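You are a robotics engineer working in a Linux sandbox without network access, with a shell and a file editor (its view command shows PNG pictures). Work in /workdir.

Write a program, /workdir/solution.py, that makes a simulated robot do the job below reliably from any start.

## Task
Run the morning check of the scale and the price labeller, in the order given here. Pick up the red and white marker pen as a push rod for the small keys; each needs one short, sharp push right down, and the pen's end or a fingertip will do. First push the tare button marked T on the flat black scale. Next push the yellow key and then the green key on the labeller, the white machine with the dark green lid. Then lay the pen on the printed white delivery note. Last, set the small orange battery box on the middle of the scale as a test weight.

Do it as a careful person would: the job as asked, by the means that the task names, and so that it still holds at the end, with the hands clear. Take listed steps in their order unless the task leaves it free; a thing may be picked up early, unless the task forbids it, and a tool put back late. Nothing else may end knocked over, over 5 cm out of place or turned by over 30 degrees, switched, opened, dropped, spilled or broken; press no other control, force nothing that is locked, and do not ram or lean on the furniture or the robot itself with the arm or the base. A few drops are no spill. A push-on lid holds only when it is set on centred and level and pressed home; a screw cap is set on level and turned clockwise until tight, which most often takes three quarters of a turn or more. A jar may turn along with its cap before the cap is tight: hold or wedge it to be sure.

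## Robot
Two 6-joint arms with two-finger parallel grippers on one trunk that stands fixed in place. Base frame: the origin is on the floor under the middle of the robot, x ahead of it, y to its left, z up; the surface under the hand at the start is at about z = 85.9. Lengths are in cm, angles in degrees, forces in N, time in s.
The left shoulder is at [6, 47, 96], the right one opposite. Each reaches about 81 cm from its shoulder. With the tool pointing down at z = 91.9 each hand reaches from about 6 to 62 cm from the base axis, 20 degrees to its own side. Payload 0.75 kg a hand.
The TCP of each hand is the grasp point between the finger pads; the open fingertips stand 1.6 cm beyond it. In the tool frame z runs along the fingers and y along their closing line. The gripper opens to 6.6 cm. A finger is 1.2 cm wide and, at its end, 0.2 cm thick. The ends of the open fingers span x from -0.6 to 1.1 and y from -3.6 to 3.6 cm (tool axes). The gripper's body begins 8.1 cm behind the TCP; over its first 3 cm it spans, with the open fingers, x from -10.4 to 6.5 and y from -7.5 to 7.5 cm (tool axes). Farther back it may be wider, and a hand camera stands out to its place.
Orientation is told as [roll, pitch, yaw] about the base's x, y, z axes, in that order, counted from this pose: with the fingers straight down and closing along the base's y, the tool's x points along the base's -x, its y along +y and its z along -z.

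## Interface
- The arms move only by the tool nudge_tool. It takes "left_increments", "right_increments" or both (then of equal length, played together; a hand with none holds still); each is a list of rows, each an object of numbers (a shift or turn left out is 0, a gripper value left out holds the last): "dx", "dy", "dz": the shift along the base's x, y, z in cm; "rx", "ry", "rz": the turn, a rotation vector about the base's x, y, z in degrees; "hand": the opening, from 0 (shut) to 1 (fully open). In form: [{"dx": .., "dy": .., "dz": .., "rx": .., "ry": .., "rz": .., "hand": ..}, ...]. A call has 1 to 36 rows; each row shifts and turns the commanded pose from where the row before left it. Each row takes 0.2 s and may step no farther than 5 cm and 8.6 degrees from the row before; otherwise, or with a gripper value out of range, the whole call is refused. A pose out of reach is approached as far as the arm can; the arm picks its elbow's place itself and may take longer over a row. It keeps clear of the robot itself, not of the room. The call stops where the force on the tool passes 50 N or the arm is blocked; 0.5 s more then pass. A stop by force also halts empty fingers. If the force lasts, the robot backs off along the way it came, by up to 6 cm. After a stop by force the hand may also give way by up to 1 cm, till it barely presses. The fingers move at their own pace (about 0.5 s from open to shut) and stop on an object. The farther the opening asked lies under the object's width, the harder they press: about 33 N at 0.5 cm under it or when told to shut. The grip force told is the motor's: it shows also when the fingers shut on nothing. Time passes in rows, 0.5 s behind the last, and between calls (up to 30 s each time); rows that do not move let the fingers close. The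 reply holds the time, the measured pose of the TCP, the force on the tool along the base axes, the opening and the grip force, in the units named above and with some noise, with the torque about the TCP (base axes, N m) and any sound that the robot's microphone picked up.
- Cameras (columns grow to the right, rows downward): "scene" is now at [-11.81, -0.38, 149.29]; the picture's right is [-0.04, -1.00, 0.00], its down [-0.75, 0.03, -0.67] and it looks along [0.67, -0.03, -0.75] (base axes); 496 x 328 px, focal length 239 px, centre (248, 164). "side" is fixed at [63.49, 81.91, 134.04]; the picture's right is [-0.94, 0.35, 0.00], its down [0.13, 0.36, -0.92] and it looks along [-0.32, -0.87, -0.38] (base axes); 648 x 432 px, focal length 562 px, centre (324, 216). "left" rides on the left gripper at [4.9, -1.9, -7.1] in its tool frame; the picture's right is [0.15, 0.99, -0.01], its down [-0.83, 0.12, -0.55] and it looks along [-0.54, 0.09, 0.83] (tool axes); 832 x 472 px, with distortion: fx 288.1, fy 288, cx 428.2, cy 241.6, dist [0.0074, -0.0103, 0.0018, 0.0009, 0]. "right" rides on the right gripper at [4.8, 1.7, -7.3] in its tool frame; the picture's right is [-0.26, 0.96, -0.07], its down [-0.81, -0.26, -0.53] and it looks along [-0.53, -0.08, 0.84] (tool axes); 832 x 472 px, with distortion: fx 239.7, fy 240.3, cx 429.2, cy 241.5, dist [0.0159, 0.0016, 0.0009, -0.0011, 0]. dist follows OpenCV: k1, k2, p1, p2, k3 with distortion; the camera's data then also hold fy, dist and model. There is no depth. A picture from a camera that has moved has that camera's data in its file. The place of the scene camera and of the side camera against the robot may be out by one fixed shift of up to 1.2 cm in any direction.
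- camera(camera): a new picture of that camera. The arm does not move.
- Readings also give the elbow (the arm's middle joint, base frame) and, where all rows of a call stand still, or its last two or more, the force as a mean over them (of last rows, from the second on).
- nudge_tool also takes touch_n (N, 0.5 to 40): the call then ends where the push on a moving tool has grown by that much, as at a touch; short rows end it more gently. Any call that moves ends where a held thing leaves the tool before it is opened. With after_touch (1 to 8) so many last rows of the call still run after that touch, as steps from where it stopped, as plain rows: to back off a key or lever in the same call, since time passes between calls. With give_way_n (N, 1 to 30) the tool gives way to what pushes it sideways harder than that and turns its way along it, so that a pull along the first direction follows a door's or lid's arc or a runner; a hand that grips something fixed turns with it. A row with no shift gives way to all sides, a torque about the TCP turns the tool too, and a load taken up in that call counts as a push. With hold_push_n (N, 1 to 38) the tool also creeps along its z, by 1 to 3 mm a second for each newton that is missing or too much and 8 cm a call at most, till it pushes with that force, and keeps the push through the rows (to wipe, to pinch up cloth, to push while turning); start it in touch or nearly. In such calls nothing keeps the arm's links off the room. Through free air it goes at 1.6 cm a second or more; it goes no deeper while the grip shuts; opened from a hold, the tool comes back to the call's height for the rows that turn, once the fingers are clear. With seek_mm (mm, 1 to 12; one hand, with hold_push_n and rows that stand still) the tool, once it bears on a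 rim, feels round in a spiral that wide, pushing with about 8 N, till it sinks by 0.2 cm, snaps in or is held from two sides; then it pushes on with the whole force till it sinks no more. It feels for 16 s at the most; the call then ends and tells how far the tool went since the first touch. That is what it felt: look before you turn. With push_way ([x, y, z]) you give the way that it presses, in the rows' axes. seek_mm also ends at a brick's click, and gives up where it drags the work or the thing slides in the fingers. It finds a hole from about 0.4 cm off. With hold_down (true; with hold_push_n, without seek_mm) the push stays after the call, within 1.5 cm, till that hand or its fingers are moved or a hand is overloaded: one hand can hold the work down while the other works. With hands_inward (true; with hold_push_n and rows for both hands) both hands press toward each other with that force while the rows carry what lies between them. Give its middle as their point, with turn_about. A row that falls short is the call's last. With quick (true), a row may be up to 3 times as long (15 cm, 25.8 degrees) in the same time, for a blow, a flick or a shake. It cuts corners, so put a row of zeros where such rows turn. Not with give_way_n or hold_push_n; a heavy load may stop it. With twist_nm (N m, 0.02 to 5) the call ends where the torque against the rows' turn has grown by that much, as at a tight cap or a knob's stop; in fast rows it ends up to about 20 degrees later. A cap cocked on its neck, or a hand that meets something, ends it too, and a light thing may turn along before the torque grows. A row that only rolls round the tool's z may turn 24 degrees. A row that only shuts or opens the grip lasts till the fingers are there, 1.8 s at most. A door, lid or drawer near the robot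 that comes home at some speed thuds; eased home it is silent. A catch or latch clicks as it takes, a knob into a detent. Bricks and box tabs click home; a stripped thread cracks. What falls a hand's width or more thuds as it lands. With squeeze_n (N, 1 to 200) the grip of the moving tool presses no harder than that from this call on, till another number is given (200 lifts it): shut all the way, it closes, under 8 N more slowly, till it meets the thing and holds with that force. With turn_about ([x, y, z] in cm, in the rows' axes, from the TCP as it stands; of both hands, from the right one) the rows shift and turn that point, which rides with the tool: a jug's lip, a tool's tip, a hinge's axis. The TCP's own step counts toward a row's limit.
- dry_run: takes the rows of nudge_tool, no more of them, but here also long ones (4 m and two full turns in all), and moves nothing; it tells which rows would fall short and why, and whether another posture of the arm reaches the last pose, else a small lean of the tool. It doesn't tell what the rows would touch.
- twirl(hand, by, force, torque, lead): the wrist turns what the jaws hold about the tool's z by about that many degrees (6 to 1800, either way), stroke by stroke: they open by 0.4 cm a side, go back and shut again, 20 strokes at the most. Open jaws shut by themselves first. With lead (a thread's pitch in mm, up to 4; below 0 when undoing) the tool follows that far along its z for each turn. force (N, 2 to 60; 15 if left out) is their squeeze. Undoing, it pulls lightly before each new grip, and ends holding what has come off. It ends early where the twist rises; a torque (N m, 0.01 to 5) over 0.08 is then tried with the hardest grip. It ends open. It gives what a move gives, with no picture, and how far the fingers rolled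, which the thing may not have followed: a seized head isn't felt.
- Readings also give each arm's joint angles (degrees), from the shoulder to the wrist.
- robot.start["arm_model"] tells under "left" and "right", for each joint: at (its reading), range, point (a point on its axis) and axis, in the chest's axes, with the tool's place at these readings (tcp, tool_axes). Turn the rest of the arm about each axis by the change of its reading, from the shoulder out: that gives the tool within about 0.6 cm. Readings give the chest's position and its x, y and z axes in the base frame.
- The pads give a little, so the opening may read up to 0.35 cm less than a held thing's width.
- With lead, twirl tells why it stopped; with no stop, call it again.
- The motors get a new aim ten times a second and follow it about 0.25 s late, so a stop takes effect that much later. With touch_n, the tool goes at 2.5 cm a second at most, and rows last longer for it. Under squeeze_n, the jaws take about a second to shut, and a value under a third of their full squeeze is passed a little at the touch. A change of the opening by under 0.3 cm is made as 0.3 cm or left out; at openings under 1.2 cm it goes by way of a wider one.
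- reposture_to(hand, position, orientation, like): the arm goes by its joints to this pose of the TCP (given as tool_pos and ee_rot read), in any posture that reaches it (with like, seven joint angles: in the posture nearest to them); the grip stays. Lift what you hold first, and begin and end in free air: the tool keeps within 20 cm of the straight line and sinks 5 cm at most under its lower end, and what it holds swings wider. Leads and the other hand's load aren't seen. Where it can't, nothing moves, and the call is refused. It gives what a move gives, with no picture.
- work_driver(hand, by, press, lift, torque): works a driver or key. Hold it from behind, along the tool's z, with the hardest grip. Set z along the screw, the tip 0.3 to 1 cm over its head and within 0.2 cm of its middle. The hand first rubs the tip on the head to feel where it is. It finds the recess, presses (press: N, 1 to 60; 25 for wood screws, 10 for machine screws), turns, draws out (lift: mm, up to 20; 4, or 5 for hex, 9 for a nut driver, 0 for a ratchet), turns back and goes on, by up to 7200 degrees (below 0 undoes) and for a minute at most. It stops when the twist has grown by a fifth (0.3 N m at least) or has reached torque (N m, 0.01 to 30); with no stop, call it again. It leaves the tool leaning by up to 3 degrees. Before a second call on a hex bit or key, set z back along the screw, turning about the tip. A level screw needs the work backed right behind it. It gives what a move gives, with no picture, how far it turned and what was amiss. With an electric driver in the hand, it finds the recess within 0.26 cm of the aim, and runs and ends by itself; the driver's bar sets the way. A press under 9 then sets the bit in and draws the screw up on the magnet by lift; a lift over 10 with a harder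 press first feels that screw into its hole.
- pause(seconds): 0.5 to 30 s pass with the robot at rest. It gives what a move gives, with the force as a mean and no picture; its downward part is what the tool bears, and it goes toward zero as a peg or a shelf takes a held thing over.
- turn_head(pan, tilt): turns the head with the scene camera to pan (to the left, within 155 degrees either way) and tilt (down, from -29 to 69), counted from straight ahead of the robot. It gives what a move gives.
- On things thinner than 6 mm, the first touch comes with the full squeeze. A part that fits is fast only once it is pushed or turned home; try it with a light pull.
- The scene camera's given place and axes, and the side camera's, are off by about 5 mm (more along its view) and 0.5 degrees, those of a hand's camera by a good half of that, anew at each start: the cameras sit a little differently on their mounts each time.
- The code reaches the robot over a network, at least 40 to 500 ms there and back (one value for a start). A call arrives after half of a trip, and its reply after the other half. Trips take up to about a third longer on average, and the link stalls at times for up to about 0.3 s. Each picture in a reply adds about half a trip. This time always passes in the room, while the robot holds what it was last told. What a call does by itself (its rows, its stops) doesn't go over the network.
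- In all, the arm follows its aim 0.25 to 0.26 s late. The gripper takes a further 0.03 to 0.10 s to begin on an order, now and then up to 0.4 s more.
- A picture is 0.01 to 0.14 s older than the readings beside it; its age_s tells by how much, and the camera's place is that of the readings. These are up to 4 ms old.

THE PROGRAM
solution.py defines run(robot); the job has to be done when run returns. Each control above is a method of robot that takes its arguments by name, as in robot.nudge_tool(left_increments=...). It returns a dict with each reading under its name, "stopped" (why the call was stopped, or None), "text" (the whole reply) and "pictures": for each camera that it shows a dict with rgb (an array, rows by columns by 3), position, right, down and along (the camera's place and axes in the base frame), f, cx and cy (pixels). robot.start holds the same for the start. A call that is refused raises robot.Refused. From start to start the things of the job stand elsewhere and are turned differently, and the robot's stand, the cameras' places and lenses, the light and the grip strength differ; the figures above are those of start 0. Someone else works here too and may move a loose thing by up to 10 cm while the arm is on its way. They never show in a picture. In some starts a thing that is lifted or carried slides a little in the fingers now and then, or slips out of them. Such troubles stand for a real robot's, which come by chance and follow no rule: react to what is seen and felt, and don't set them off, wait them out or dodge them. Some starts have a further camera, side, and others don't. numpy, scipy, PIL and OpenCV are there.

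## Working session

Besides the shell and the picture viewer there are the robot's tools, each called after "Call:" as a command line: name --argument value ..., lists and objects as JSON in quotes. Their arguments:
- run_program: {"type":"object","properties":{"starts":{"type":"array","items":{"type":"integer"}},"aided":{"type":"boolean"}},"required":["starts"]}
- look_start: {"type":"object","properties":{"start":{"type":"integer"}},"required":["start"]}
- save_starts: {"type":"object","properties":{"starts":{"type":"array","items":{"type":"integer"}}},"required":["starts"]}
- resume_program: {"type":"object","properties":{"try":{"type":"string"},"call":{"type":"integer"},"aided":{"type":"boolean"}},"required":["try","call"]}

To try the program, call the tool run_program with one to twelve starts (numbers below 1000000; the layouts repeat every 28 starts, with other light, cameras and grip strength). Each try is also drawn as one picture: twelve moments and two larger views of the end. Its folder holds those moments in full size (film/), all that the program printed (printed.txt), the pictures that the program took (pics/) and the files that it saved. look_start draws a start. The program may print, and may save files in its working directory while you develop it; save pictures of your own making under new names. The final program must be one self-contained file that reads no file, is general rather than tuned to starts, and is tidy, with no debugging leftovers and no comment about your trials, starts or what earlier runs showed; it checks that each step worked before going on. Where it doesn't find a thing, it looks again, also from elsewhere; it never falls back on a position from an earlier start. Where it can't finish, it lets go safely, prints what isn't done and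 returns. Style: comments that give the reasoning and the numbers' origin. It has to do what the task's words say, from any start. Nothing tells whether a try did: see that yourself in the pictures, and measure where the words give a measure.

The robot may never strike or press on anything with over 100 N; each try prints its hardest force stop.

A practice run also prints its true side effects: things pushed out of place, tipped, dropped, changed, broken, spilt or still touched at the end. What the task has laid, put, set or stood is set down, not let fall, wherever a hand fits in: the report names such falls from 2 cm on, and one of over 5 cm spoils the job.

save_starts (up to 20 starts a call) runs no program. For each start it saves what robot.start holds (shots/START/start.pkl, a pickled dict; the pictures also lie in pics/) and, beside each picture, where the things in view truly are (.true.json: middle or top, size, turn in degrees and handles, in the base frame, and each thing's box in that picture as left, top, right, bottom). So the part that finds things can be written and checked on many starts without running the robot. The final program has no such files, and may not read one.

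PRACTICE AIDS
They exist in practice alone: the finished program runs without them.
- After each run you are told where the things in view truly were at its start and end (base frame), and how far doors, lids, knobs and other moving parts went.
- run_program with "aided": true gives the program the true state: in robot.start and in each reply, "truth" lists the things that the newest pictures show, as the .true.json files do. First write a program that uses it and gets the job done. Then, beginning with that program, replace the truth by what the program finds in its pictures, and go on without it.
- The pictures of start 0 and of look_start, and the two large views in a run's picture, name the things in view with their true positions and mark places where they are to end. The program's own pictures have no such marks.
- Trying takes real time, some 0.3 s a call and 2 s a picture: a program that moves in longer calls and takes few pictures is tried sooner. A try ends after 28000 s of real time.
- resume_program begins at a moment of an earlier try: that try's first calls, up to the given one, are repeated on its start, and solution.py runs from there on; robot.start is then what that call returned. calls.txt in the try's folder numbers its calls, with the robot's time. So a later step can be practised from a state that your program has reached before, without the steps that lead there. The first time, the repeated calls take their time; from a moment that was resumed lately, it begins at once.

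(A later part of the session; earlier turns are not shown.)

```bash
cd /workdir && cat src/50_plan.py src/60_job.py
```

```text
# ---------------------------------------------------------------- planning

def labeller_blocks(keys):
    """The labeller's tower, printer and base, measured from its keys."""
    return [Block(keys.point(foot), keys.yaw, size) for foot, size in (
        ((6.5, -11.5, 0), (13.4, 11.0, 21.5)), ((6.4, 0, 0), (17.2, 10.6, 10.0)),
        ((8.3, 0, 0), (13.4, 10.6, 11.7)), ((5.0, -6.1, 0), (21.5, 24.0, 3.5)))]


def above(position, axes, height):
    """A place on the way down to a pose. For a leaning hand the way leans half as much,
    which keeps the far side of the bench in reach."""
    forward = axes[..., 2] / -axes[..., 2:, 2] + UP
    return position + height * (UP - 0.5 * forward)


class Grasp:
    """A way to hold a thing across its width. To reach farther, the hand may lean along the
    thing's length or, less gladly since the fingers then close aslant, tilt about it."""

    def __init__(self, name, size, lean, tilt, shift, opening):
        self.name, self.size, self.opening = name, size, opening
        self.lean, self.tilt = lean, tilt
        self.way_round = 0.0        # 180 if the hand faces against the thing's own yaw
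        self.axes = about_x(tilt) @ attitude(0.0, lean)
        # The lower fingertip goes right down to the bench for the pen, to get under its widest
        # part. On the box, 3 to 4 cm of the pads are enough and keep the camera off the bench.
        slant = abs(self.axes[2, 1])
        depth = min(size[2] - 0.1, min(2.8, 4.2 * np.cos(np.radians(lean))) + 2.5 * slant)
        to_tips = (depth - slant * opening) / 2 * self.axes[:, 2] / -self.axes[2, 2]
        self.offset = (shift, 0, size[2] - depth / 2) + to_tips - fingertip(self.axes)
        self.rise = depth + 2.0                         # lifts the fingertips 2 cm clear
        self.sink = slant * (opening - size[1]) / 2     # the lower fingertip's rise as it closes
        body = np.array([(x, y, z) for x in np.linspace(-0.5, 0.5, 5) for y in (-0.5, 0.5)
                         for z in (0, 1)]) * size
        self.body = (body - self.offset) @ self.axes    # the thing in the tool frame
        # The box is thin card: 3 N hold it, and from about 10 N on it keeps a dent.
        self.squeeze, self.weight = (6, 4.0) if name == "box" else (FULL_SQUEEZE, 0.2)

    def pose(self, foot, yaw):
        """The hand's pose when the thing stands at this foot with this yaw."""
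        return foot + about_z(yaw) @ self.offset, about_z(yaw) @ self.axes


def grasp_options(name, size):
    """Rows of (cost, lean, tilt, shift, opening), the cheapest first."""
    if name == "pen":
        # A narrow opening fits in beside other things, but leaves less room for error.
        tilts, openings, easy_tilt, easy_shift = range(-24, 25, 8), {4.6: 0, 3.2: 0.4}, 16, 2.5
    else:
        # In so light a grip the box would swing down if it were held far from its middle.
        tilts, openings, easy_tilt, easy_shift = range(-18, 19, 6), {FULL_OPENING: 0}, 7, 1.2
    return sorted(
        ((lean / 50) ** 2 + (tilt / easy_tilt) ** 2 + (shift / easy_shift) ** 2 + narrowness,
         lean, tilt, shift, opening)
        for lean in range(-35, 61, 5) for tilt in tilts for opening, narrowness in openings.items()
        for shift in np.linspace(-0.24, 0.24, 5) * size[0])


class Bench:
    """What is known of the bench and the things on it, and the poses that fit in there."""

    def __init__(self):
        self.z, self.things, self.map = BENCH_GUESS, {}, None
        self.surveyed, self.disagreements, self.correction = {}, {}, np.zeros(3)

    def seen_from_afar(self, name, thing):
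        self.things[name], self.surveyed[name] = thing, thing.foot - self.correction

    def seen_from_near(self, name, thing):
        """The scene camera is out by up to 3 cm, and by much the same all over the bench.
        So what a hand's camera finds corrects the places of the other things too, unless
        the difference is so large that the thing must have been moved."""
        difference = thing.foot - self.surveyed[name]
        if length(difference) < 4:
            self.disagreements[name] = difference
            shift = np.median(list(self.disagreements.values()), axis=0) - self.correction
            self.correction += shift
            self.z += shift[2]
            self.map.plan.points += shift
            for other in self.things.values():
                other.foot += shift * (other is not thing)
        self.things[name] = thing

    def blocks(self, ignore=()):
        return [block for name, thing in self.things.items() if name not in ignore
                for block in (labeller_blocks(thing) if name == "keys" else [thing])]

    def crowding(self, positions, axes, width, ignore=(), load=None, fingers=True):
        """How short of room the hand is in each pose: 0 with the wanted gap all round, 1 at
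        a touch. The fingers are placed by sight and need less of a gap than the rest."""
        groups = [(HAND_BODY, 3.0)]
        if fingers:
            groups += [(finger_points(width, side), 1.2) for side in (-1, 1)]
        if load is not None:
            groups.append((load.body, 2.0))
        shape = np.vstack([points for points, _ in groups])
        wanted = np.concatenate([np.full(len(points), gap) for points, gap in groups])
        points = positions[..., None, :] + shape @ np.swapaxes(axes, -1, -2)
        # The map is drawn some 1 cm too wide, by contact shadows and blur.
        room = np.minimum(self.map.distance(points) + 0.1, 99)
        for block in self.blocks((*ignore, "note")):
            room = np.minimum(room, block.distance(points))
        body = len(HAND_BODY)
        room[..., :body] = np.minimum(room[..., :body], 1.5 * (points[..., :body, 2] - self.z))
        return np.maximum(1 - room / wanted, 0).max(axis=-1)

    def pose_costs(self, arm, grasp, feet, yaws):
        """What it costs to hold the thing at each of these places; infinite if impossible."""
        positions, axes = grasp.pose(feet, yaws)
        raised = above(positions, axes, grasp.rise)
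        costs = np.full(len(yaws), np.inf)
        able = arm.reaches(positions, axes, 28) & arm.reaches(raised, axes, 25)
        if able.any():
            poses = [(p[able], axes[able]) for p in (positions, raised)]
            crowding = np.maximum(*(self.crowding(*pose, grasp.opening, [grasp.name]) for pose in poses))
            elbow = np.minimum(*(arm.elbow_for(*pose) for pose in poses))
            costs[able] = (np.where(crowding > 1.0, np.inf, 8 * crowding ** 2)
                           + (1 + grasp.weight / 2) * ramp(elbow, 55, 25) ** 2
                           + 0.2 * (arm.joints_for(*poses[0])[:, 5] / 170) ** 2)
        return costs

    def best_place(self, arm, grasp, places, limit=np.inf):
        """The cheapest of the places (feet, yaws, costs); returns (cost, foot, yaw)."""
        feet, yaws, costs = places
        best = (np.inf, None, None)
        order = np.argsort(costs)
        for some in np.array_split(order, len(order) // 300 + 1):
            if len(some) and costs[some[0]] < min(best[0], limit):
                total = costs[some] + self.pose_costs(arm, grasp, feet[some], yaws[some])
                if total.min() < best[0]:
                    best = (total.min(), feet[some[total.argmin()]], yaws[some[total.argmin()]])
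        return best

    def best_grasp(self, arm, name, places):
        """The grasp that serves best for both picking up and setting down at one of the
        places; returns (cost, grasp)."""
        thing = self.things[name]
        yaws = thing.yaw + np.array([0.0, 180.0])
        # Keeping the present yaw, if it is as good, saves half a turn after each new look.
        turning = 0.3 * np.abs(wrap(yaws - heading(arm.axes[:, 1]) + 90)) / 180
        best = (np.inf, None)
        for cost, *option in grasp_options(name, thing.size):
            if cost >= best[0]:
                break
            grasp = Grasp(name, thing.size, *option)
            costs = cost + turning + self.pose_costs(arm, grasp, thing.foot, yaws)
            if costs.min() < best[0]:
                cost = costs.min() + self.best_place(arm, grasp, places, best[0] - costs.min())[0]
                if cost < best[0]:
                    best, grasp.way_round = (cost, grasp), 180.0 * costs.argmin()
        return best

    def places_on_note(self):
        """Places for the pen: near the note's middle, with both ends well inside its edges."""
        note = self.things["note"]
        spots = np.array([(x, y, 0) for x in np.arange(-6, 7, 1.5) for y in np.arange(-6, 7, 1.5)])
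        feet, yaws = with_yaws(note.point(spots))
        half = about_z(yaws) @ (PEN_LENGTH / 2, 0, 0)
        margin = np.min([note.size[:2] / 2 - np.abs(note.local(feet + end)[:, :2])
                         for end in (half, -half)], axis=(0, 2))
        return feet, yaws, (length(feet - note.foot) / 3.5) ** 2 + 0.3 * np.maximum(3 - margin, 0) ** 2

    def places_on_scale(self):
        feet, yaws = with_yaws(self.things["scale"].point([PAN_AT]))
        return feet, yaws, np.zeros(len(yaws))

    def free_places(self, name, arms):
        """A dozen free spots on the bench, with all yaws, that these arms reach best."""
        spots = self.map.plan.points[::5, ::5].reshape(-1, 3) * (1, 1, 0) + self.z * UP
        reach = np.max([length((spots - arm.shoulder)[:, :2]) for arm in arms], axis=0)
        room = np.min([block.distance(spots + UP) for block in self.blocks([name, "note"])]
                      + [self.map.distance(spots), self.map.at(self.map.inland, spots)], axis=0)
        # The pen's ends and the box's corners lie within 7 cm of their middles.
        costs = ((np.maximum(10 - room, 0) / 3) ** 2
                 + ramp(self.things["note"].distance(spots), 7, 0))
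        chosen = [k for k in np.argsort(costs + ((reach - 50) / 7) ** 2) if room[k] > 7][:12]
        feet, yaws = with_yaws(spots[chosen])
        return feet, yaws, np.repeat(costs[chosen], len(YAWS))

    def places_between(self, giver, taker):
        """Places where one arm can leave the box so that the other can take it."""
        feet, yaws, costs = self.free_places("box", [giver, taker])
        size = self.things["box"].size
        taking = [cost + self.pose_costs(taker, Grasp("box", size, lean, tilt, shift, opening), feet, yaws + half)
                  for cost, lean, tilt, shift, opening in grasp_options("box", size)
                  if lean % 10 == 0 and lean >= 0 and tilt == shift == 0 for half in (0, 180)]
        return feet, yaws, costs + np.min(taking, axis=0)

    def waiting_place(self, arm):
        """The nearest place over free bench where the left hand is out of the right one's
        way: two hands' breadths, 26 cm, to the left of the keys."""
        spots = self.map.plan.points[::2, ::2].reshape(-1, 3)
        wants = np.array([26 + self.things["keys"].foot[1] - spots[:, 1], 12 - self.map.distance(spots),
                          10 - self.things["box"].distance(spots), 10 - self.map.at(self.map.inland, spots)])
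        costs = length((spots - arm.position)[:, :2]) + 3 * np.maximum(wants, 0).sum(axis=0)
        return at_height(spots[costs.argmin()], arm.position[2])

    def pushing_axes(self, arm, points, options):
        """Of the options (yaw, lean, roll, cost), the attitude for pushing these points."""
        yaw, lean, roll, cost = np.array(options, float).T
        axes = attitude(yaw, lean, roll)
        for point in points:
            position = point - fingertip(axes)
            able = arm.reaches(position + 3 * UP, axes, 24) & arm.reaches(position - 2 * UP, axes)
            cost = np.where(able, cost, np.inf) + 8 * self.crowding(position, axes, 0, fingers=False) ** 2
            cost += 2 * ramp(arm.elbow_for(position, axes), 55, 25) ** 2
        if np.isinf(cost.min()):
            raise Trouble("the key is out of reach")
        trace("push axes", np.array(options[cost.argmin()]), cost.min())
        return axes[cost.argmin()]

    def route(self, arm, position, axes):
        """Stops that lead up, across and down to a pose, no higher than the way needs, so
        that a thing that slips has not far to fall."""
        ignore = [arm.load.name] if arm.load else []
        best = (np.inf, None)
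        for z in max(arm.position[2], position[2]) + np.arange(0, 22, 2):
            stops = [arm.raised(arm.position, arm.axes, z), arm.raised(position, axes, z)]
            across = arm.path(stops, 2.0)[len(arm.path(stops[:1], 2.0)):]
            # In a long move the hand may run 1.5 cm under its line.
            crowding = self.crowding(np.array([p for p, _ in across]) - 1.5 * UP,
                                     np.array([a for _, a in across]), arm.width, ignore, arm.load).max()
            if crowding < best[0] - 0.05:
                best = (crowding, stops)
        return best[1] + [(position, axes)]


YAWS = np.arange(0.0, 360.0, 10.0)


def with_yaws(feet):
    """Every foot with every yaw."""
    return np.repeat(feet, len(YAWS), axis=0), np.tile(YAWS, len(feet))


# ---------------------------------------------------------------- the job

SPOTTERS = {"scale": spot_scale, "keys": spot_keys, "note": spot_note, "pen": spot_pen,
            "box": spot_box}
OUTLINES = {"pen": pen_outlines, "scale": scale_outlines, "keys": key_outlines, "box": box_outlines}
WHOLE_BENCH = (18, 80, -55, 60)     # all that either hand can reach
# Here the hands are above everything on the bench and out of the scene camera's way.
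PARKING = {"left": np.array([24.0, 55.0, 113.0]), "right": np.array([26.0, -47.0, 113.0])}


class Job:
    """The steps of the morning check. Each raises Trouble if it fails and can then be redone."""

    def __init__(self, robot):
        self.robot, self.bench = robot, Bench()
        self.arms = self.left, self.right = Arm(robot, "left"), Arm(robot, "right")
        self.errand, self.handovers, self.slides = None, 0, 0
        self.laid_yaw = None    # the pen's yaw, once it has been laid on the note
        self.aside = 0          # moves every viewpoint a little from one attempt to the next

    # ---- looking

    def overviews(self):
        """Pictures of the whole bench, each from somewhere else, taken as they are asked for."""
        for pan, tilt in ((8, 46), (25, 52), (-10, 40)):
            self.robot.turn_head(pan=pan + 3 * self.aside, tilt=tilt)
            yield View(self.robot.camera(camera="scene")["pictures"]["scene"])
        if "side" in self.robot.start["pictures"]:
            yield View(self.robot.camera(camera="side")["pictures"]["side"])
        for arm, yaw in ((self.left, -25.0), (self.right, 35.0)):
            if arm.load is None:
                arm.go(at_height(arm.shoulder + about_z(yaw)[:, 0] * 52, PARKING[arm.side][2]),
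                       attitude(yaw, 10.0))
                view = arm.look()
                self.park(arm)
                yield view

    def spot_from_afar(self, view, name):
< truncated 3 characters >     search = partial(SPOTTERS[name], view, self.bench.z, WHOLE_BENCH)
        thing = None
        if name == "pen" and self.laid_yaw is not None:
            # The white barrel does not show on the paper, so the pen may seem turned round.
            thing = search(self.laid_yaw + np.arange(-45, 46, 5))
        thing = thing or search()
        if thing and name in ("pen", "box", "scale"):
            return self.put_on_ground(view, name, thing)
        return thing

    def survey(self, *needed):
        """Parks the free hands and finds the things anew; looks on until it has the needed."""
        held = {arm.load.name for arm in self.arms if arm.load}
        for arm in self.arms:
            if not arm.load:
                self.park(arm)
        # An arm that is still over the bench may hide things, which then keep their places.
        missing, views = set(needed if held else SPOTTERS) - held, []
        for view in self.overviews():
            view.position = view.position + self.bench.correction
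            views.append(view)
            for name in filter(missing.__contains__, SPOTTERS):
                thing = self.spot_from_afar(view, name)
                if thing is None:
                    trace("  survey MISSED", name, SCORES[name])
                    continue
                trace("  survey", name, round(SCORES[name], 2), thing.foot, round(thing.yaw), thing.size[2])
                self.bench.seen_from_afar(name, thing)
                missing.remove(name)
            if missing.isdisjoint(needed):
                break
        else:
            raise Trouble("cannot find the " + " and the ".join(sorted(missing.intersection(needed))))
        if not held:
            low = [thing for name, thing in self.bench.things.items() if name != "keys"]
            self.bench.map = BenchMap(views[0], self.bench.z, low)

    def put_on_ground(self, view, name, thing):
        """A far picture tells no depth, so the thing is taken to rest on the bench or the scale."""
        middle = view.pixels(thing.point(UP * thing.size[2] / 2))

        def foot_at(z):
            return at_height(view.on_level(middle, z + thing.size[2] / 2), z)

        thing.foot, scale = foot_at(self.bench.z), self.bench.things.get("scale")
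        if name != "scale" and scale is not None:
            on_scale = foot_at(scale.point(PAN_AT)[2])
            if scale.distance(on_scale) < 0.1:
                thing.foot = on_scale
        return fit_outlines(thing, OUTLINES[name](view, thing), (3, 0.05, 10))[0]

    def locate(self, arm, name, near):
        """Finds a thing with a hand's camera. The first look searches all round, since someone
        may have moved it by 10 cm; the look from near checks and refines the first."""
        view, guess = arm.look(), self.bench.things[name]
        if not near:
            guess = (spot_tare(view, guess) if name == "scale"
                     else SPOTTERS[name](view, guess.foot[2], area_around(guess.foot, 12)))
            trace("  spot", name, round(SCORES[name], 2), guess and (guess.foot, round(guess.yaw), guess.size[2]))
            if guess is None:
                raise Trouble(f"the {name} is not where it was")
        thing, skew = guess, arm.skew
        for _ in range(2):
            sightings = OUTLINES[name](view.skewed(skew), thing)
            thing, skew, share = fit_outlines(guess, sightings, (1.5, 0.5, 5) if near else (3, 0.7, 15), skew)
        trace("  fit", name, thing.foot, round(thing.yaw), round(thing.zoom, 3), "skew", skew, round(share, 2), [len(s[2]) for s in sightings])
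        # A key must itself be in the last picture, so that no other spot gets pushed.
        evidence = (min if near and name in ("scale", "keys") else sum)(
            len(outline) for _, _, outline in sightings)
        if share < 0.5 or evidence < 15 or length(thing.foot - guess.foot) > (3.5 if near else 6):
            raise Trouble(f"the {name} is not clearly seen")
        arm.skew = skew
        if near:
            self.bench.seen_from_near(name, thing)
        else:
            self.bench.things[name] = thing

    def first_look(self, arm, name, point, axes):
        """Finds a thing from 16 cm off. The point is brought between the open fingers in the
        picture, or midway between the shut fingers and the picture's upper edge."""
        offset = np.array([-5.5 if arm.width > 3 else -1.0, 1.5 * self.aside, 16.0 + abs(self.aside)])
        self.travel(arm, *arm.within_reach(point, axes, offset))
        self.locate(arm, name, near=False)

    # ---- moving

    def check(self, arm, ran):
        """After a move: is the load still held, and did the move run to its end?"""
        if arm.load is not None:
            if not ran:
                arm.play([{}] * 3)      # lets the fingers close, should they be empty
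            if arm.width < arm.load.size[1] / 3:
                name, arm.load = arm.load.name, None
                raise Trouble(f"the {name} slipped out of the fingers")
        if not ran:
            raise Trouble(f"the {arm.side} arm was stopped")

    def travel(self, arm, position, axes):
        self.check(arm, arm.move(self.bench.route(arm, position, axes), step=2.5 if arm.load else 3.5))

    def park(self, arm):
        position = PARKING[arm.side]
        if length(arm.position - position) > 3:
            raised = arm.raised(arm.position, arm.axes, position[2])
            self.check(arm, arm.move([raised, (position, attitude(0.0))]))

    # ---- picking up and setting down

    def pick_up(self, arm, name, places):
        def plan():
            cost, grasp = self.bench.best_grasp(arm, name, places())
            if grasp is None:
                raise Trouble(f"the {arm.side} hand cannot get at the {name}")
            trace("  grasp", round(cost, 2), "lean", grasp.lean, "tilt", grasp.tilt, "way", grasp.way_round, "offset", grasp.offset)
            return grasp

        def pose(height):
            thing = self.bench.things[name]
            position, axes = grasp.pose(thing.foot, thing.yaw + grasp.way_round)
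            return above(position, axes, height), axes

        grasp = plan()
        arm.grip(FULL_OPENING)
        thing = self.bench.things[name]
        self.first_look(arm, name, thing.foot + UP, attitude(thing.yaw + grasp.way_round))
        grasp = plan()
        self.travel(arm, *pose(grasp.rise + 1))
        arm.grip(grasp.opening)
        self.locate(arm, name, near=True)
        self.check(arm, arm.settle_at(*pose(grasp.rise - 0.8), (0.2, 0.6, 1.5)))
        if name == "pen":
            self.check(arm, arm.go(*pose(0.8), step=1.0))
            arm.touch_down(pose(-1.5)[0][2], grasp.sink)
        else:
            self.check(arm, arm.settle_at(*pose(0), (0.5, 0.8, 0.5)))
        trace("  at grasp", arm.position - pose(0)[0])
        arm.grip(0, min(grasp.squeeze + self.slides, FULL_SQUEEZE))
        width = arm.width
        if not -1.2 < width - grasp.size[1] < 0.6:
            self.release(arm, grasp)
            raise Trouble(f"the fingers missed the {name}")
        arm.load = grasp
        self.check(arm, arm.go(*arm.raised(*pose(0), arm.position[2] + 4), step=1.0))
        # A firm grip settles by up to 0.3 cm. More shows that only the fingers' narrow ends
        # still hold the box; it is then put back and taken anew, a newton harder.
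        if name == "box" and arm.width < width - 0.5 and self.slides < 2:
            self.slides += 1
            arm.touch_down(pose(-2)[0][2])
            self.release(arm, grasp)
            raise Trouble("the box slid in the fingers")

    def set_down(self, arm, places):
        grasp = arm.load
        cost, foot, yaw = self.bench.best_place(arm, grasp, places())
        if foot is None:
            raise Trouble(f"the {arm.side} hand cannot bring the {grasp.name} there")
        trace("  place", round(cost, 2), foot, yaw)
        position, axes = grasp.pose(foot, yaw)
        self.travel(arm, position + 3.5 * UP, axes)
        self.check(arm, arm.settle_at(position + 1.5 * UP, axes, (0.4, 0.4, 1.5)))
        touched = arm.touch_down(position[2] - 3)
        trace("  at place", arm.position - position)
        self.check(arm, True)
        if not touched:
            raise Trouble(f"nothing bears the {grasp.name}")
        self.bench.things[grasp.name] = Block(foot, yaw - grasp.way_round, grasp.size)
        self.release(arm, grasp)

    def release(self, arm, grasp):
        arm.grip(grasp.opening, grasp.squeeze)
        arm.load = None
        self.check(arm, arm.go(above(arm.position, arm.axes, grasp.rise + 1), arm.axes, step=1.5))

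    # ---- pushing keys

    def push(self, name, spot, options, beside, stride):
        """One short push on the key at this spot of the thing, with the right hand's shut
        fingertips. They hide a key that is under them, so it is sighted from beside it."""
        arm = self.right

        def target():
            return self.bench.things[name].point(spot) - fingertip(axes)

        arm.grip(0)
        axes = self.bench.pushing_axes(arm, [self.bench.things[name].point(spot)], options)
        self.first_look(arm, name, self.bench.things[name].point(spot), axes)
        sideways = (beside + 0.3 * self.aside) * unit(at_height(axes[:, 0], 0))
        self.travel(arm, target() - sideways + (3.5 + abs(self.aside)) * UP, axes)
        self.locate(arm, name, near=True)
        # The keys take about 2 N; the rest is for the joints' friction and errors in height.
        for force in (9, 16):
            self.check(arm, arm.go(target() + 3.5 * UP, axes, step=2.0))
            self.check(arm, arm.settle_at(target() + 2.2 * UP, axes, (0.15, 0.2, 0.6)))
            trace("  hover", arm.position - target())
            bottom = force * arm.give(target()) + 0.4
            depths = [*np.arange(stride - 2.2, bottom - 0.3, stride), bottom, bottom, -4.0]
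            ran = arm.follow(arm.path([(target() - depth * UP, axes) for depth in depths])[1:])
            clicked = "click" in str(arm.reply.get("heard"))
            if not ran:
                arm.go(target() + 4 * UP, axes)
            if clicked:
                return
        raise Trouble("the key did not click")

    # ---- the steps

    def hold_pen(self):
        if self.left.load is not None:
            self.check(self.left, self.left.play([{}]))
            return
        self.survey(*SPOTTERS)
        self.laid_yaw = None
        self.pick_up(self.left, "pen", self.bench.places_on_note)
        self.travel(self.left, self.bench.waiting_place(self.left), self.left.axes)

    def push_tare(self):
        self.hold_pen()
        outward = heading(self.bench.things["scale"].point(TARE_AT) - self.right.shoulder)
        options = [(outward, lean, roll, (lean / 40) ** 2 + (wrap(roll + 90) / 90) ** 2)
                   for lean in range(0, 45, 5) for roll in range(-160, 170, 10)]
        self.push("scale", TARE_AT, options, beside=2.0, stride=0.8)

    def push_key(self, side):
        self.hold_pen()
        facing = self.bench.things["keys"].yaw
        options = [(facing + aside, lean, roll,
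                    ((lean - 45) / 30) ** 2 + ((aside - 15) / 40) ** 2 + ((roll - 180) / 40) ** 2)
                   for aside in range(-15, 50, 5) for lean in range(30, 75, 3) for roll in range(150, 211, 10)]
        self.push("keys", (0, side * KEY_SPACING / 2, KEY_HEIGHT), options, beside=5.0, stride=1.3)

    def lay_pen(self):
        if self.laid_yaw is not None and self.pen_on_note():
            return
        self.hold_pen()
        self.park(self.right)
        self.set_down(self.left, self.bench.places_on_note)
        self.laid_yaw = self.bench.things["pen"].yaw
        self.survey("pen")
        if not self.pen_on_note():
            raise Trouble("the pen does not lie on the note")

    def pen_on_note(self):
        pen, note = self.bench.things["pen"], self.bench.things["note"]
        trace("  pen on note", note.local(pen.foot))
        return np.all(np.abs(note.local(pen.foot)[:2]) < note.size[:2] / 2 - 3)

    def plan_box(self):
        """The arm that is to take the box next, and the places to which it is to bring it:
        onto the scale or, if that is awkward for both, to where the other can take over."""
        options = []
        for arm, other in (self.arms, self.arms[::-1]):
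            for places, detour in ((self.bench.places_on_scale, 0),
                                   (partial(self.bench.places_between, arm, other), 2 + 3 * self.handovers)):
                options.append((self.bench.best_grasp(arm, "box", places())[0] + detour, arm, places))
        trace("  plan box", np.array([option[0] for option in options]))
        return min(options, key=lambda option: option[0])[1:]

    def weigh_box(self):
        places = None
        while places != self.bench.places_on_scale:
            if not (self.left.load or self.right.load):
                self.errand = self.plan_box()
                self.pick_up(self.errand[0], "box", self.errand[1])
            arm, places = self.errand
            self.set_down(arm, places)
            self.handovers += 1
            self.survey("scale", "box")
        offset = self.bench.things["scale"].point(PAN_AT) - self.bench.things["box"].foot
        trace("  box on scale", offset)
        if length(offset[:2]) > 2:
            raise Trouble("the box is off the scale's middle")

    def let_go(self, arm):
        """Leaves whatever the hand holds on a free part of the bench and draws back."""
        if arm.load:
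            self.set_down(arm, partial(self.bench.free_places, arm.load.name, [arm]))
        self.park(arm)

    def attempt(self, title, step, thing=None):
        """Tries a step up to five times, after a failure with a new search for the thing
        named; tells whether it was done."""
        for self.aside in (0, 1, -1, 2, -2):
            try:
                trace("STEP", title)
                if self.aside and thing:
                    self.survey(thing)
                step()
                return True
            except (Trouble, self.robot.Refused) as trouble:
                print(f"Trying to {title}: {trouble}.")
        return False


def run(robot):
    job = Job(robot)
    steps = [("pick up the pen", job.hold_pen),
             ("push the tare button", job.push_tare, "scale"),
             ("push the yellow key", partial(job.push_key, -1), "keys"),
             ("push the green key", partial(job.push_key, 1), "keys"),
             ("lay the pen on the note", job.lay_pen, "pen"),
             ("set the box on the scale", job.weigh_box, "box"),
             ("see that the pen is still on the note", job.lay_pen, "pen")]
    while steps and job.attempt(*steps[0]):
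        del steps[0]
    for arm in job.arms[::-1]:
        job.attempt(f"clear the {arm.side} hand", partial(job.let_go, arm))
    print("Not done: " + "; ".join(step[0] for step in steps) + "." if steps
          else "The morning check is done.")
```

```bash
cd /workdir && cat src/20_view.py src/30_things.py
```

```text
# ---------------------------------------------------------------- pictures

def ramp(value, low, high):
    """A soft threshold: 0 at low, 1 at high."""
    return np.clip((value - low) / (high - low), 0, 1)


def disc(radius):
    return cv2.getStructuringElement(cv2.MORPH_ELLIPSE, (2 * int(radius) + 1,) * 2)


def morph(mask, operation, radius):
    return cv2.morphologyEx(mask.astype(np.uint8), operation, disc(radius)) > 0


def largest_patch(mask):
    labels, _ = ndimage.label(mask)
    return labels == np.argmax(np.bincount(labels.ravel(), minlength=2)[1:]) + 1


class View:
    """A picture, its camera and its colours."""

    def __init__(self, picture):
        self.position = np.array(picture["position"], float)
        self.axes = np.array([picture[k] for k in ("right", "down", "along")], float).T
        self.focal = np.array([picture["f"], picture.get("fy", picture["f"])], float)
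        self.centre = np.array([picture["cx"], picture["cy"]], float)
        self.dist = np.array(picture.get("dist", np.zeros(5)), float)
        self.pivot, self.skew = self.position, np.zeros(3)

        # The pale grey bench is the commonest light surface in every view. Dividing by its
        # colour removes the camera's cast and exposure: the bench then reads 1, 1, 1.
        rgb = cv2.GaussianBlur(np.asarray(picture["rgb"], np.float32), (0, 0), 0.6) + 1
        sample = rgb[::4, ::4].reshape(-1, 3)
        tint = np.ptp(sample, axis=1) / sample.max(axis=1)
        sample = sample[tint <= max(0.35, np.median(tint))]
        level = sample.mean(axis=1)
        self.rgb = rgb / np.median(sample[level >= 0.7 * np.percentile(level, 90)], axis=0)
        hue, self.saturation, self.value = cv2.split(cv2.cvtColor(self.rgb, cv2.COLOR_RGB2HSV))
        self.hue = wrap(hue - 90) + 90      # no seam at red
        self.grey = self.rgb.min(axis=2)
        self.hidden = np.zeros(hue.shape, bool)

    def skewed(self, skew):
        """The same view with the hand turned against its readings, about its TCP."""
        other, matrix = copy.copy(self), turn(skew) @ turn(-self.skew)
        other.skew, other.axes = skew, matrix @ self.axes
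        other.position = self.pivot + matrix @ (self.position - self.pivot)
        return other

    def pixels(self, points):
        local = (np.asarray(points, float) - self.position) @ self.axes
        x, y = np.moveaxis(local[..., :2] / np.maximum(local[..., 2:], 1e-3), -1, 0)
        k1, k2, p1, p2, k3 = self.dist
        # The lens polynomial folds back outside the picture; capping it keeps such points out.
        r2 = np.minimum(x * x + y * y, 1.1 * np.sum((self.centre / self.focal) ** 2))
        gain = np.maximum(1 + r2 * (k1 + r2 * (k2 + r2 * k3)), 0.6)
        x, y = np.clip(x, -20, 20), np.clip(y, -20, 20)
        bent = np.stack([x * gain + 2 * p1 * x * y + p2 * (r2 + 2 * x * x),
                         y * gain + p1 * (r2 + 2 * y * y) + 2 * p2 * x * y], axis=-1)
        return bent * self.focal + self.centre

    def rays(self, pixels):
        pixels = np.asarray(pixels, float)
        bent = ((pixels - self.centre) / self.focal).reshape(-1, 1, 2)
        flat = cv2.undistortPoints(bent, np.eye(3), self.dist).reshape(pixels.shape)
        return unit(np.concatenate([flat, np.ones_like(flat[..., :1])], axis=-1) @ self.axes.T)

    def on_level(self, pixels, z):
        """Where the rays through these pixels meet the level plane at height z."""
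        rays = self.rays(pixels)
        return self.position + rays * (z - self.position[2]) / np.minimum(rays[..., 2:], -1e-3)

    def shows(self, pixels, margin=0):
        size = np.array(self.rgb.shape[1::-1])
        return np.all((pixels >= margin) & (pixels <= size - 1 - margin), axis=-1)

    def pixels_per_cm(self, point):
        return self.focal[0] / max((point - self.position) @ self.axes[:, 2], 5.0)

    def silhouette(self, points):
        """The pixels covered by the convex body with these corners."""
        mask = np.zeros(self.hidden.shape, np.uint8)
        hull = cv2.convexHull(np.clip(self.pixels(points), -4000, 4000).round().astype(np.int32))
        return cv2.fillConvexPoly(mask, hull, 1) > 0

    def coloured(self, low, high, saturation=0.35):
        """How clearly each pixel has a hue in this range, from 0 to 1."""
        return (((self.hue > low) & (self.hue < high)) * ramp(self.value, 0.15, 0.25)
                * ramp(self.saturation, 0.7 * saturation, 1.3 * saturation))


class Plan:
    """An area (x from, x to, y from, y to) of a picture and a margin round it, redrawn as seen
    from straight above, true to scale at the height z."""

    def __init__(self, view, z, area, margin=0.0, step=0.4):
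        self.step = step
        x, y = np.meshgrid(np.arange(area[0] - margin, area[1] + margin, step),
                           np.arange(area[2] - margin, area[3] + margin, step), indexing="ij")
        self.inner = (x >= area[0]) & (x <= area[1]) & (y >= area[2]) & (y <= area[3])
        self.points = np.stack([x, y, np.full_like(x, z)], axis=-1)
        self.pixels = view.pixels(self.points).astype(np.float32)
        self.seen = view.shows(self.pixels)
        self.seen &= self.layer(view.hidden) < 0.5

    def layer(self, image, unseen=0.4):
        redrawn = cv2.remap(image.astype(np.float32), self.pixels, None, cv2.INTER_LINEAR)
        return np.where(self.seen, redrawn, np.float32(unseen))

    def match(self, parts, yaws):
        """Finds the place and yaw at which a pattern fits best; returns (score, point, yaw).

        Each part is a layer and the rectangles (x, y, half length, half width, in the
        pattern's frame) in which it should be 1. The score is the product of the parts'
        means, so every part has to be there. What is out of sight counts for less."""
        reach = max(np.hypot(abs(x) + a, abs(y) + b) for _, boxes in parts for x, y, a, b in boxes)
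        ticks = np.arange(-np.ceil(reach / self.step), np.ceil(reach / self.step) + 1) * self.step
        grid = np.stack(np.meshgrid(ticks, ticks, indexing="ij"), axis=-1)
        best, weight = (-1.0, None, None), np.float32(np.where(self.seen, 1, 0.3))
        for yaw in yaws:
            local = grid @ about_z(yaw)[:2, :2]
            score = self.inner
            for layer, boxes in parts:
                kernel = sum(ramp((a, b) - np.abs(local - (x, y)), -self.step / 2, self.step / 2)
                             .prod(axis=-1) for x, y, a, b in boxes)
                score = score * np.divide(*(cv2.filter2D(cells, -1, np.float32(kernel))
                                            for cells in (layer * weight, weight)))
            cell = np.unravel_index(np.argmax(score), score.shape)
            if score[cell] > best[0]:
                best = (float(score[cell]), self.points[cell], yaw)
        return best


def frame_around(size, offset, width):
    """Four rectangles that run round a size[0] x size[1] outline, offset outwards."""
    a, b = size[0] / 2 + offset, size[1] / 2 + offset
    return [(a, 0, width / 2, b - 1.5), (-a, 0, width / 2, b - 1.5),
            (0, b, a - 1.5, width / 2), (0, -b, a - 1.5, width / 2)]


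def area_around(point, radius):
    return (point[0] - radius, point[0] + radius, point[1] - radius, point[1] + radius)


def blob_at(view, mask, points, margin):
    """The main patches of the mask on the body with these corners, or None. There may be
    several, since a lamp's glare can cut a thing in two."""
    scale = view.pixels_per_cm(points.mean(axis=0))
    near = cv2.distanceTransform(np.uint8(~view.silhouette(points)), cv2.DIST_L2, 3) / scale
    labels, count = ndimage.label(mask & ~view.hidden & (near < 2 * margin))
    overlap = np.bincount(labels[near < margin], minlength=count + 1)[1:]
    if count == 0 or overlap.max() < 4:
        return None
    return np.isin(labels, np.flatnonzero(overlap > 0.2 * overlap.max()) + 1)


def outline_of(view, blob):
    """Up to 48 pixels on a convex thing's own edge. Dents from print or glare, and the
    stretches where a finger or the picture's border cuts it off, are left out."""
    if blob is None:
        return np.zeros((0, 2))
    edge = np.vstack(cv2.findContours(np.uint8(blob), cv2.RETR_EXTERNAL, cv2.CHAIN_APPROX_NONE)[0])
    edge = edge[:, 0]
    keep = ((outside_hull(edge, edge) > -2.0) & view.shows(edge, 3)
            & ~morph(view.hidden, cv2.MORPH_DILATE, 3)[edge[:, 1], edge[:, 0]])
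    edge = edge[keep].astype(float)
    return edge[::len(edge) // 48 + 1]


def sharpest_steps(view, lines):
    """On each of these lines of points, the pixel where it turns most sharply from dark to
    light. The soft edges of shadows and glare are too gentle to count."""
    pixels = np.float32(view.pixels(lines))
    shade = cv2.GaussianBlur(np.sqrt(view.value), (0, 0), 0.8)
    slopes = np.dstack(np.gradient(shade)[::-1]) * ~morph(view.hidden, cv2.MORPH_DILATE, 4)[..., None]
    along = unit(pixels[:, -1:] - pixels[:, :1] + 1e-6)
    rise = np.sum(cv2.remap(slopes, pixels, None, cv2.INTER_CUBIC) * along, axis=-1)
    found = pixels[np.arange(len(lines)), rise.argmax(axis=1)]
    return found[(rise.max(axis=1) > 0.02) & view.shows(found, 3)].astype(float)


def outside_hull(corners, pixels):
    """Signed distance of pixels from the convex hull of the corners."""
    hull = corners[cv2.convexHull(corners.astype(np.float32), returnPoints=False)[:, 0]]
    side = np.roll(hull, -1, axis=0) - hull
    normal = unit(np.stack([side[:, 1], -side[:, 0]], axis=-1) + 1e-9)
    return (pixels @ normal.T - np.sum(hull * normal, axis=1)).max(axis=1)


def fit_outlines(guess, sightings, doubts, skew=None):
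    """Fits a thing's place to its outlines; returns (block, skew, share of outline that fits).

    A sighting is (view, corners of a convex part in the thing's frame, outline pixels).
    The doubts tell how far the guess may be out: sideways, in height and in yaw.
    For hand cameras the skew, the 2 to 6 degrees by which the hand is truly turned against
    its readings, is fitted too, starting from the one given. The place found is then the
    one to which the *readings* have to be steered, whatever their own offset."""
    level, height, yaw = doubts
    doubt = np.array([level, level, height, yaw, 0.02] + ([] if skew is None else [3.0] * 3))

    def placed(x):
        return Block(guess.foot + x[:3], guess.yaw + x[3], guess.size, 1 + x[4])

    def misses(x):
        block = placed(x)
        # Edge pixels lie half a pixel inside the true edge.
        return [outside_hull((view if skew is None else view.skewed(x[5:]))
                             .pixels(block.point(part)), outline) + 0.5
                for view, part, outline in sightings if len(outline)]

    def residuals(x, tolerance):
        # Pixels along one edge err together, so an outline counts as ten measurements at
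        # most. The logarithm keeps stray pixels from pulling.
        return np.concatenate([np.sign(m) * tolerance * np.sqrt(
            np.log1p((m / tolerance) ** 2) * min(1, 10 / len(m))) for m in misses(x)] + [x / doubt])

    x = np.zeros(len(doubt))
    x[5:] = 0 if skew is None else skew
    if not misses(x):
        return guess, skew, 0.0
    for tolerance in (8.0, 1.5):
        x = least_squares(residuals, x, args=(tolerance,), x_scale=np.minimum(doubt, 3),
                          ftol=1e-4, max_nfev=30).x
    return placed(x), x[5:], float(np.mean(np.abs(np.concatenate(misses(x))) < 2.5))


# ---------------------------------------------------------------- finding the things
# Each spot_ function searches an area of one picture and returns a Block or None. Each
# _outlines function gives the sightings with which fit_outlines refines that Block.

RED_TO_ORANGE = (-25, 32)   # hues: the pen's red lies near 0 and the box near 18, each +-8
YELLOW, GREEN = (32, 65), (95, 165)


def ring(radius, count=16):
    angles = np.linspace(0, 2 * np.pi, count, endpoint=False)
    return radius * np.stack([np.cos(angles), np.sin(angles)], axis=-1)


def spot_pen(view, bench, area, yaws=range(0, 360, 5)):
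    """A long red cap, a white barrel and a short red plug, with no red beside or beyond."""
    plan = Plan(view, bench + PEN_RADIUS, area, 11)
    # Whatever is warm and wider than the pen is the box or a bottle.
    wide = morph(plan.layer(orange_blobs(view, plan.points.mean(axis=(0, 1))), 0) > 0.5,
                 cv2.MORPH_CLOSE, 1)
    narrow = ~morph(morph(ndimage.binary_fill_holes(wide), cv2.MORPH_OPEN, 4), cv2.MORPH_DILATE, 2)
    # From afar the plug may be a single pixel, so a faint tint has to do for it.
    red, tinted = (narrow * plan.layer(view.coloured(*RED_TO_ORANGE, least) * ramp(view.hue, 20, 10), 0.1)
                   for least in (0.3, 0.09))
    white = plan.layer(ramp(view.grey, 0.3, 1.25), 0.55)
    # Unlike the red bottles in their tote, the pen lies on open, light ground.
    ground = plan.layer(ramp(view.grey, 0.55, 0.85), 0.6)
    score, point, yaw = plan.match(
        [(red, [(4.4, 0, 2.3, 0.7)]), (white, [(-2.0, 0, 3.6, 0.6)]),
         (0.4 + 0.6 * tinted, [(-6.5, 0, 0.6, 0.6)]),
         (1 - red, [(8.2, 0, 0.5, 0.8), (-8.2, 0, 0.5, 0.8)]),
         (1 - red, [(4.4, 1.7, 2.3, 0.5), (4.4, -1.7, 2.3, 0.5)]),
         (0.2 + 0.8 * ground, [(2, 3, 7, 1.5), (2, -3, 7, 1.5)])], yaws)
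    debug("pen", score)
    if score > 0.12:
        return Block(at_height(point, bench), yaw, (PEN_LENGTH, 2 * PEN_RADIUS, 2 * PEN_RADIUS))
    return None


def pen_outlines(view, pen):
    """The cap, without its thin clip, and the plug; each given by (x, radius) sections."""
    red, per_cm = view.coloured(*RED_TO_ORANGE) > 0.5, view.pixels_per_cm(pen.foot)
    hues = view.hue[red & view.silhouette(pen.corners())]
    if len(hues):
        red &= view.hue < np.percentile(hues, 30) + 9                           # not the box
    red |= morph(red, cv2.MORPH_CLOSE, 0.25 * per_cm) & (view.value > 0.8)      # highlights
    thick = morph(red, cv2.MORPH_OPEN, 0.25 * per_cm)
    sightings = []
    for mask, sections in ((thick, ((2.05, 0.92), (6.3, 0.88), (6.75, 0.55))),
                           (red, ((-6.75, 0.75), (-5.95, 0.8)))):
        part = np.array([(x, y, z + PEN_RADIUS) for x, radius in sections for y, z in ring(radius)])
        sightings.append((view, part, outline_of(view, blob_at(view, mask, pen.point(part), 0.6))))
    return sightings


def spot_note(view, bench, area):
    """The paper is only a fifth lighter than the bench and shadows are stronger than that,
    so it is found by the step in brightness along its edges."""
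    plan = Plan(view, bench, area, 14)
    grey = cv2.morphologyEx(plan.layer(view.grey, 0), cv2.MORPH_CLOSE, disc(1))
    plain = np.float32(morph(grey > 0.6, cv2.MORPH_ERODE, 1))
    surround = (cv2.GaussianBlur(grey * plain, (0, 0), 4) + 1e-4) / (
        cv2.GaussianBlur(plain, (0, 0), 4) + 1e-4)
    contrast = cv2.GaussianBlur(plain * (grey / surround - 1), (0, 0), 0.7)
    lighter, darker = (np.where(plain > 0, ramp(sign * contrast, 0.005, 0.025), np.float32(0.35))
                       for sign in (1, -1))
    score, point, yaw = plan.match([(lighter, frame_around(NOTE_SIZE, -0.7, 0.8)),
                                    (darker, frame_around(NOTE_SIZE, 0.7, 0.8))], range(0, 180, 3))
    debug("note", score)
    return Block(point, yaw, (*NOTE_SIZE, 0)) if score > 0.36 else None


def spot_scale(view, bench, area):
    """A black slab on the light bench, with a light display at one end."""
    plan = Plan(view, bench + SCALE_SIZE[2], area, 17)
    light = plan.layer(ramp(view.value, 0.4, 0.6), 0.5)
    # The maker's name at the other end is light too, but its thin letters blur to grey.
    bright = plan.layer(ramp(view.grey, 0.55, 0.9), 0.3)
    score, point, yaw = plan.match(
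        [(1 - light, frame_around(SCALE_SIZE, -0.6, 0.8)), (1 - bright, [(0, 0.5, 7, 7)]),
         (light, frame_around(SCALE_SIZE, 1.8, 3.0)), (bright, [(0, TARE_AT[1], 3.0, 1.3)]),
         (1 - bright, [(-6, TARE_AT[1], 1.5, 1.3), (6, TARE_AT[1], 1.5, 1.3)])], range(0, 360, 4))
    debug("scale", score)
    return Block(at_height(point, bench), yaw, SCALE_SIZE) if score > 0.24 else None


def thin_strokes(view, near):
    """How much lighter than their ground the strokes of lettering near this point are.
    A lamp's glare on the scale's glass is as light as the T, but has no such strokes."""
    return cv2.morphologyEx(view.value, cv2.MORPH_TOPHAT, disc(max(2, 0.3 * view.pixels_per_cm(near))))


def spot_tare(view, scale):
    """A hand's camera sees only one end of the scale, and so places it by the letter T."""
    button = scale.point(TARE_AT)
    plan = Plan(view, button[2], area_around(button, 5), 2, 0.08)
    strokes = plan.layer(ramp(thin_strokes(view, button), 0.08, 0.25), 0.3)
    dark = plan.layer(ramp(view.value, 0.7, 0.4))
    score, point, _ = plan.match(
        [(strokes, [(0, 0.36, 0.4, 0.09)]), (strokes, [(0, -0.1, 0.1, 0.35)]),
         (1 - strokes, [(-0.8, -0.3, 0.4, 0.3), (0.8, -0.3, 0.4, 0.3)]),
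         (1 - strokes, [(0, -1.1, 1, 0.35), (0, 1.1, 1, 0.35)]),
         (0.5 + 0.5 * dark, [(0, 0, 1.5, 1.5)])], [scale.yaw])
    debug("scale", score)
    return Block(scale.foot + point - button, scale.yaw, scale.size) if score > 0.5 else None


def scale_outlines(view, scale):
    """The slab with its 2 cm corners and, from near, the letter T."""
    half = np.array(SCALE_SIZE[:2]) / 2 - 2.0
    slab = np.array([(*(np.sign(p) * half + p), z) for p in ring(2.0, 24) + 1e-6 for z in (0.6, 1.7)])
    letter = np.array([(-0.4, 0.45, 0), (0.4, 0.45, 0), (0.4, 0.28, 0), (0.1, -0.45, 0),
                       (-0.1, -0.45, 0), (-0.4, 0.28, 0)]) + TARE_AT
    # Lines across the rim, from 2 cm inside it to 2 cm outside.
    rim = ring(1.0, 96)
    rim /= np.abs(rim / (half + 2.0)).max(axis=1, keepdims=True)
    inner = np.clip(rim, -half, half)
    lines = np.linspace(inner, inner + 4 * unit(rim - inner), 160, axis=1)
    sightings = [(view, slab, sharpest_steps(view, scale.point(np.insert(lines, 2, 1.5, axis=2))))]
    per_cm = view.pixels_per_cm(scale.point(TARE_AT))
    near = morph(view.silhouette(scale.point(letter)), cv2.MORPH_DILATE, 0.7 * per_cm)
    if per_cm > 7 and near.any():
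        strokes = thin_strokes(view, scale.point(TARE_AT))
        light = strokes > max(0.2, strokes[near].max() / 2)
        sightings.append((view, letter, outline_of(view, blob_at(view, light, scale.point(letter), 0.6))))
    return sightings


def spot_keys(view, bench, area):
    """The labeller's white ledge with its two keys, in front of the dark lid. The Block's
    foot lies midway under the keys, the yellow one at -y, and its x runs into the machine."""
    plan = Plan(view, bench + KEY_HEIGHT, area, 13, 0.3)
    # From afar the green key's white lettering washes it out to a faint tint.
    yellow, green = (plan.layer(view.coloured(*hues, saturation=least), 0.2)
                     for hues, least in ((YELLOW, 0.3), (GREEN, 0.1)))
    light = plan.layer(ramp(view.grey, 0.4, 0.65), 0.5)
    score, point, yaw = plan.match(
        [(yellow, [(0, -KEY_SPACING / 2, 1, 1)]), (0.2 + 0.8 * green, [(0, KEY_SPACING / 2, 1, 1)]),
         (light, [(-0.5, 0, 1.2, 0.8)]), (1 - light, [(7.5, 0, 4.5, 5)])], range(-60, 61, 3))
    debug("keys", score)
    return Block(at_height(point, bench), yaw, (4.4, 10.6, KEY_HEIGHT)) if score > 0.15 else None


def key_outlines(view, keys):
    sightings = []
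    for hues, side in ((YELLOW, -1), (GREEN, 1)):
        part = np.array([(x, y + side * KEY_SPACING / 2, KEY_HEIGHT - drop)
                         for x, y in ring(1.2, 24) for drop in (0, 0.3)])
        colour = morph(view.coloured(*hues) > 0.5, cv2.MORPH_CLOSE, 3)
        sightings.append((view, part, outline_of(view, blob_at(view, colour, keys.point(part), 1.0))))
    return sightings


def orange_blobs(view, near):
    """Warm patches, closed over the box's white edges and lettering."""
    warm = view.coloured(*RED_TO_ORANGE) > 0.5
    return morph(warm, cv2.MORPH_CLOSE, max(1, 0.45 * view.pixels_per_cm(near)))


def without_pen(view, blob):
    """Takes out a pen cap that touches the box in the picture: it is the redder by far."""
    warm = blob & (view.saturation > 0.35)
    redder = warm & (view.hue < np.median(view.hue[warm if warm.any() else blob]) - 9)
    rest = morph(blob & ~morph(redder, cv2.MORPH_OPEN, 1), cv2.MORPH_OPEN, 1)
    return largest_patch(rest) if rest.any() else blob


def spot_box(view, bench, area):
    """The orange patch whose outline is that of the box, lying on any of its faces."""
    middle = np.array([(area[0] + area[1]) / 2, (area[2] + area[3]) / 2, bench])
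    labels, _ = ndimage.label(orange_blobs(view, middle))
    a, b, c = BOX_SIZE
    best, best_score = None, 0.55
    for label in np.flatnonzero(np.bincount(labels.ravel()) > 60)[1:]:
        blob = without_pen(view, labels == label)
        hull = cv2.convexHull(cv2.findNonZero(np.uint8(blob)))
        footprint = view.on_level(hull[:, 0], bench + c / 2)
        x, y = footprint.mean(axis=0)[:2]
        # The largest face has 49 cm2; a slanting view adds the sides and a finger hides some.
        if not (area[0] < x < area[1] and area[2] < y < area[3]
                and 25 < cv2.contourArea(np.float32(footprint[:, :2])) < 190):
            continue
        outline = outline_of(view, blob)
        filled = cv2.fillConvexPoly(np.zeros(blob.shape, np.uint8), hull, 1) > 0
        # The orange bottles lie in a grey tote and the box in the open.
        around = morph(filled, cv2.MORPH_DILATE, 2 * view.pixels_per_cm(footprint[0])) & ~filled
        in_open = 0.75 + 0.25 * np.mean((view.grey[around] > 0.7) | view.hidden[around])
        for size, handicap in (((a, b, c), 0), ((a, c, b), 0.04), ((b, c, a), 0.06)):
            for yaw in (0, 60, 120):
                guess = Block((x, y, bench), yaw, size)
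                box = fit_outlines(guess, [(view, guess.local(guess.corners()), outline)], (30, 1, 90))[0]
                drawn = view.silhouette(box.corners())
                overlap = (drawn & filled & ~view.hidden).sum() / (
                    ((drawn | filled) & ~view.hidden).sum() + 1)
                score = overlap * in_open - handicap - 0.02 * abs(box.foot[2] - bench)
                if score > best_score:
                    best, best_score = box, score
    debug("box", best_score)
    return best


def box_outlines(view, box):
    blob = blob_at(view, orange_blobs(view, box.foot), box.corners(), 1.0)
    outline = outline_of(view, None if blob is None else without_pen(view, blob))
    return [(view, box.local(box.corners()), outline)]


class BenchMap:
    """Where the bench is bare, and where something tall (the tote, a carton) may stand."""

    AREA = (10, 95, -55, 85)
    TALL = 12.5     # the tote and the bulb carton are 11 and 11.5 cm high

    def __init__(self, view, bench, known_things):
        self.plan = Plan(view, bench, self.AREA, step=0.5)
        # Bare bench is light, colourless and smooth; the arms' shadows on it are smooth too.
        shade = cv2.GaussianBlur(np.log(view.grey), (0, 0), 0.8)
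        steps = cv2.morphologyEx(shade, cv2.MORPH_GRADIENT, disc(1))
        light = (view.grey > 0.45) & (view.saturation < 0.2)
        marked = ~light | (steps > max(0.05, 3.5 * np.median(steps[light])))
        self.bare = self.plan.layer(~morph(marked, cv2.MORPH_CLOSE, 3), 0) > 0.5
        for thing in known_things:
            marked &= ~morph(view.silhouette(thing.corners()), cv2.MORPH_DILATE, 3)
        # Closing fills a carton's plain faces; eroding takes off the width of the edges' blur.
        marked = morph(morph(marked, cv2.MORPH_CLOSE, 4), cv2.MORPH_ERODE, 1)
        # Something tall can stand only where the whole column above the spot is marked.
        column = np.mean([Plan(view, bench + z, self.AREA, step=0.5).layer(marked, 0)
                          for z in np.linspace(0, 11, 12)], axis=0)
        # The dark floor in front of the bench is marked as well, but is no obstacle.
        x, y = self.plan.points[..., 0], self.plan.points[..., 1]
        first = np.argmax(largest_patch(morph(self.bare, cv2.MORPH_OPEN, 2)), axis=0)
        middle = np.abs(y[0] - 10) < 40
        slope, offset = siegelslopes(x[first, 0][middle], y[0][middle])
        self.inland = x - offset - slope * y        # distance behind the bench's front edge
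        self.tall = morph(column > 0.88, cv2.MORPH_OPEN, 1) & (self.inland > 3)
        self.room = ndimage.distance_transform_edt(~self.tall) * self.plan.step

    def at(self, layer, points):
        cells = np.rint((points - self.plan.points[0, 0])[..., :2] / self.plan.step).astype(int)
        cells = np.clip(cells, 0, np.array(layer.shape) - 1)
        return layer[cells[..., 0], cells[..., 1]]

    def distance(self, points):
        above = np.maximum(points[..., 2] - self.plan.points[0, 0, 2] - self.TALL, 0)
        return np.hypot(self.at(self.room, points), above)


SCORES = {}


def debug(name, value):
    SCORES[name] = value


def trace(*a):
    print(*a)
```

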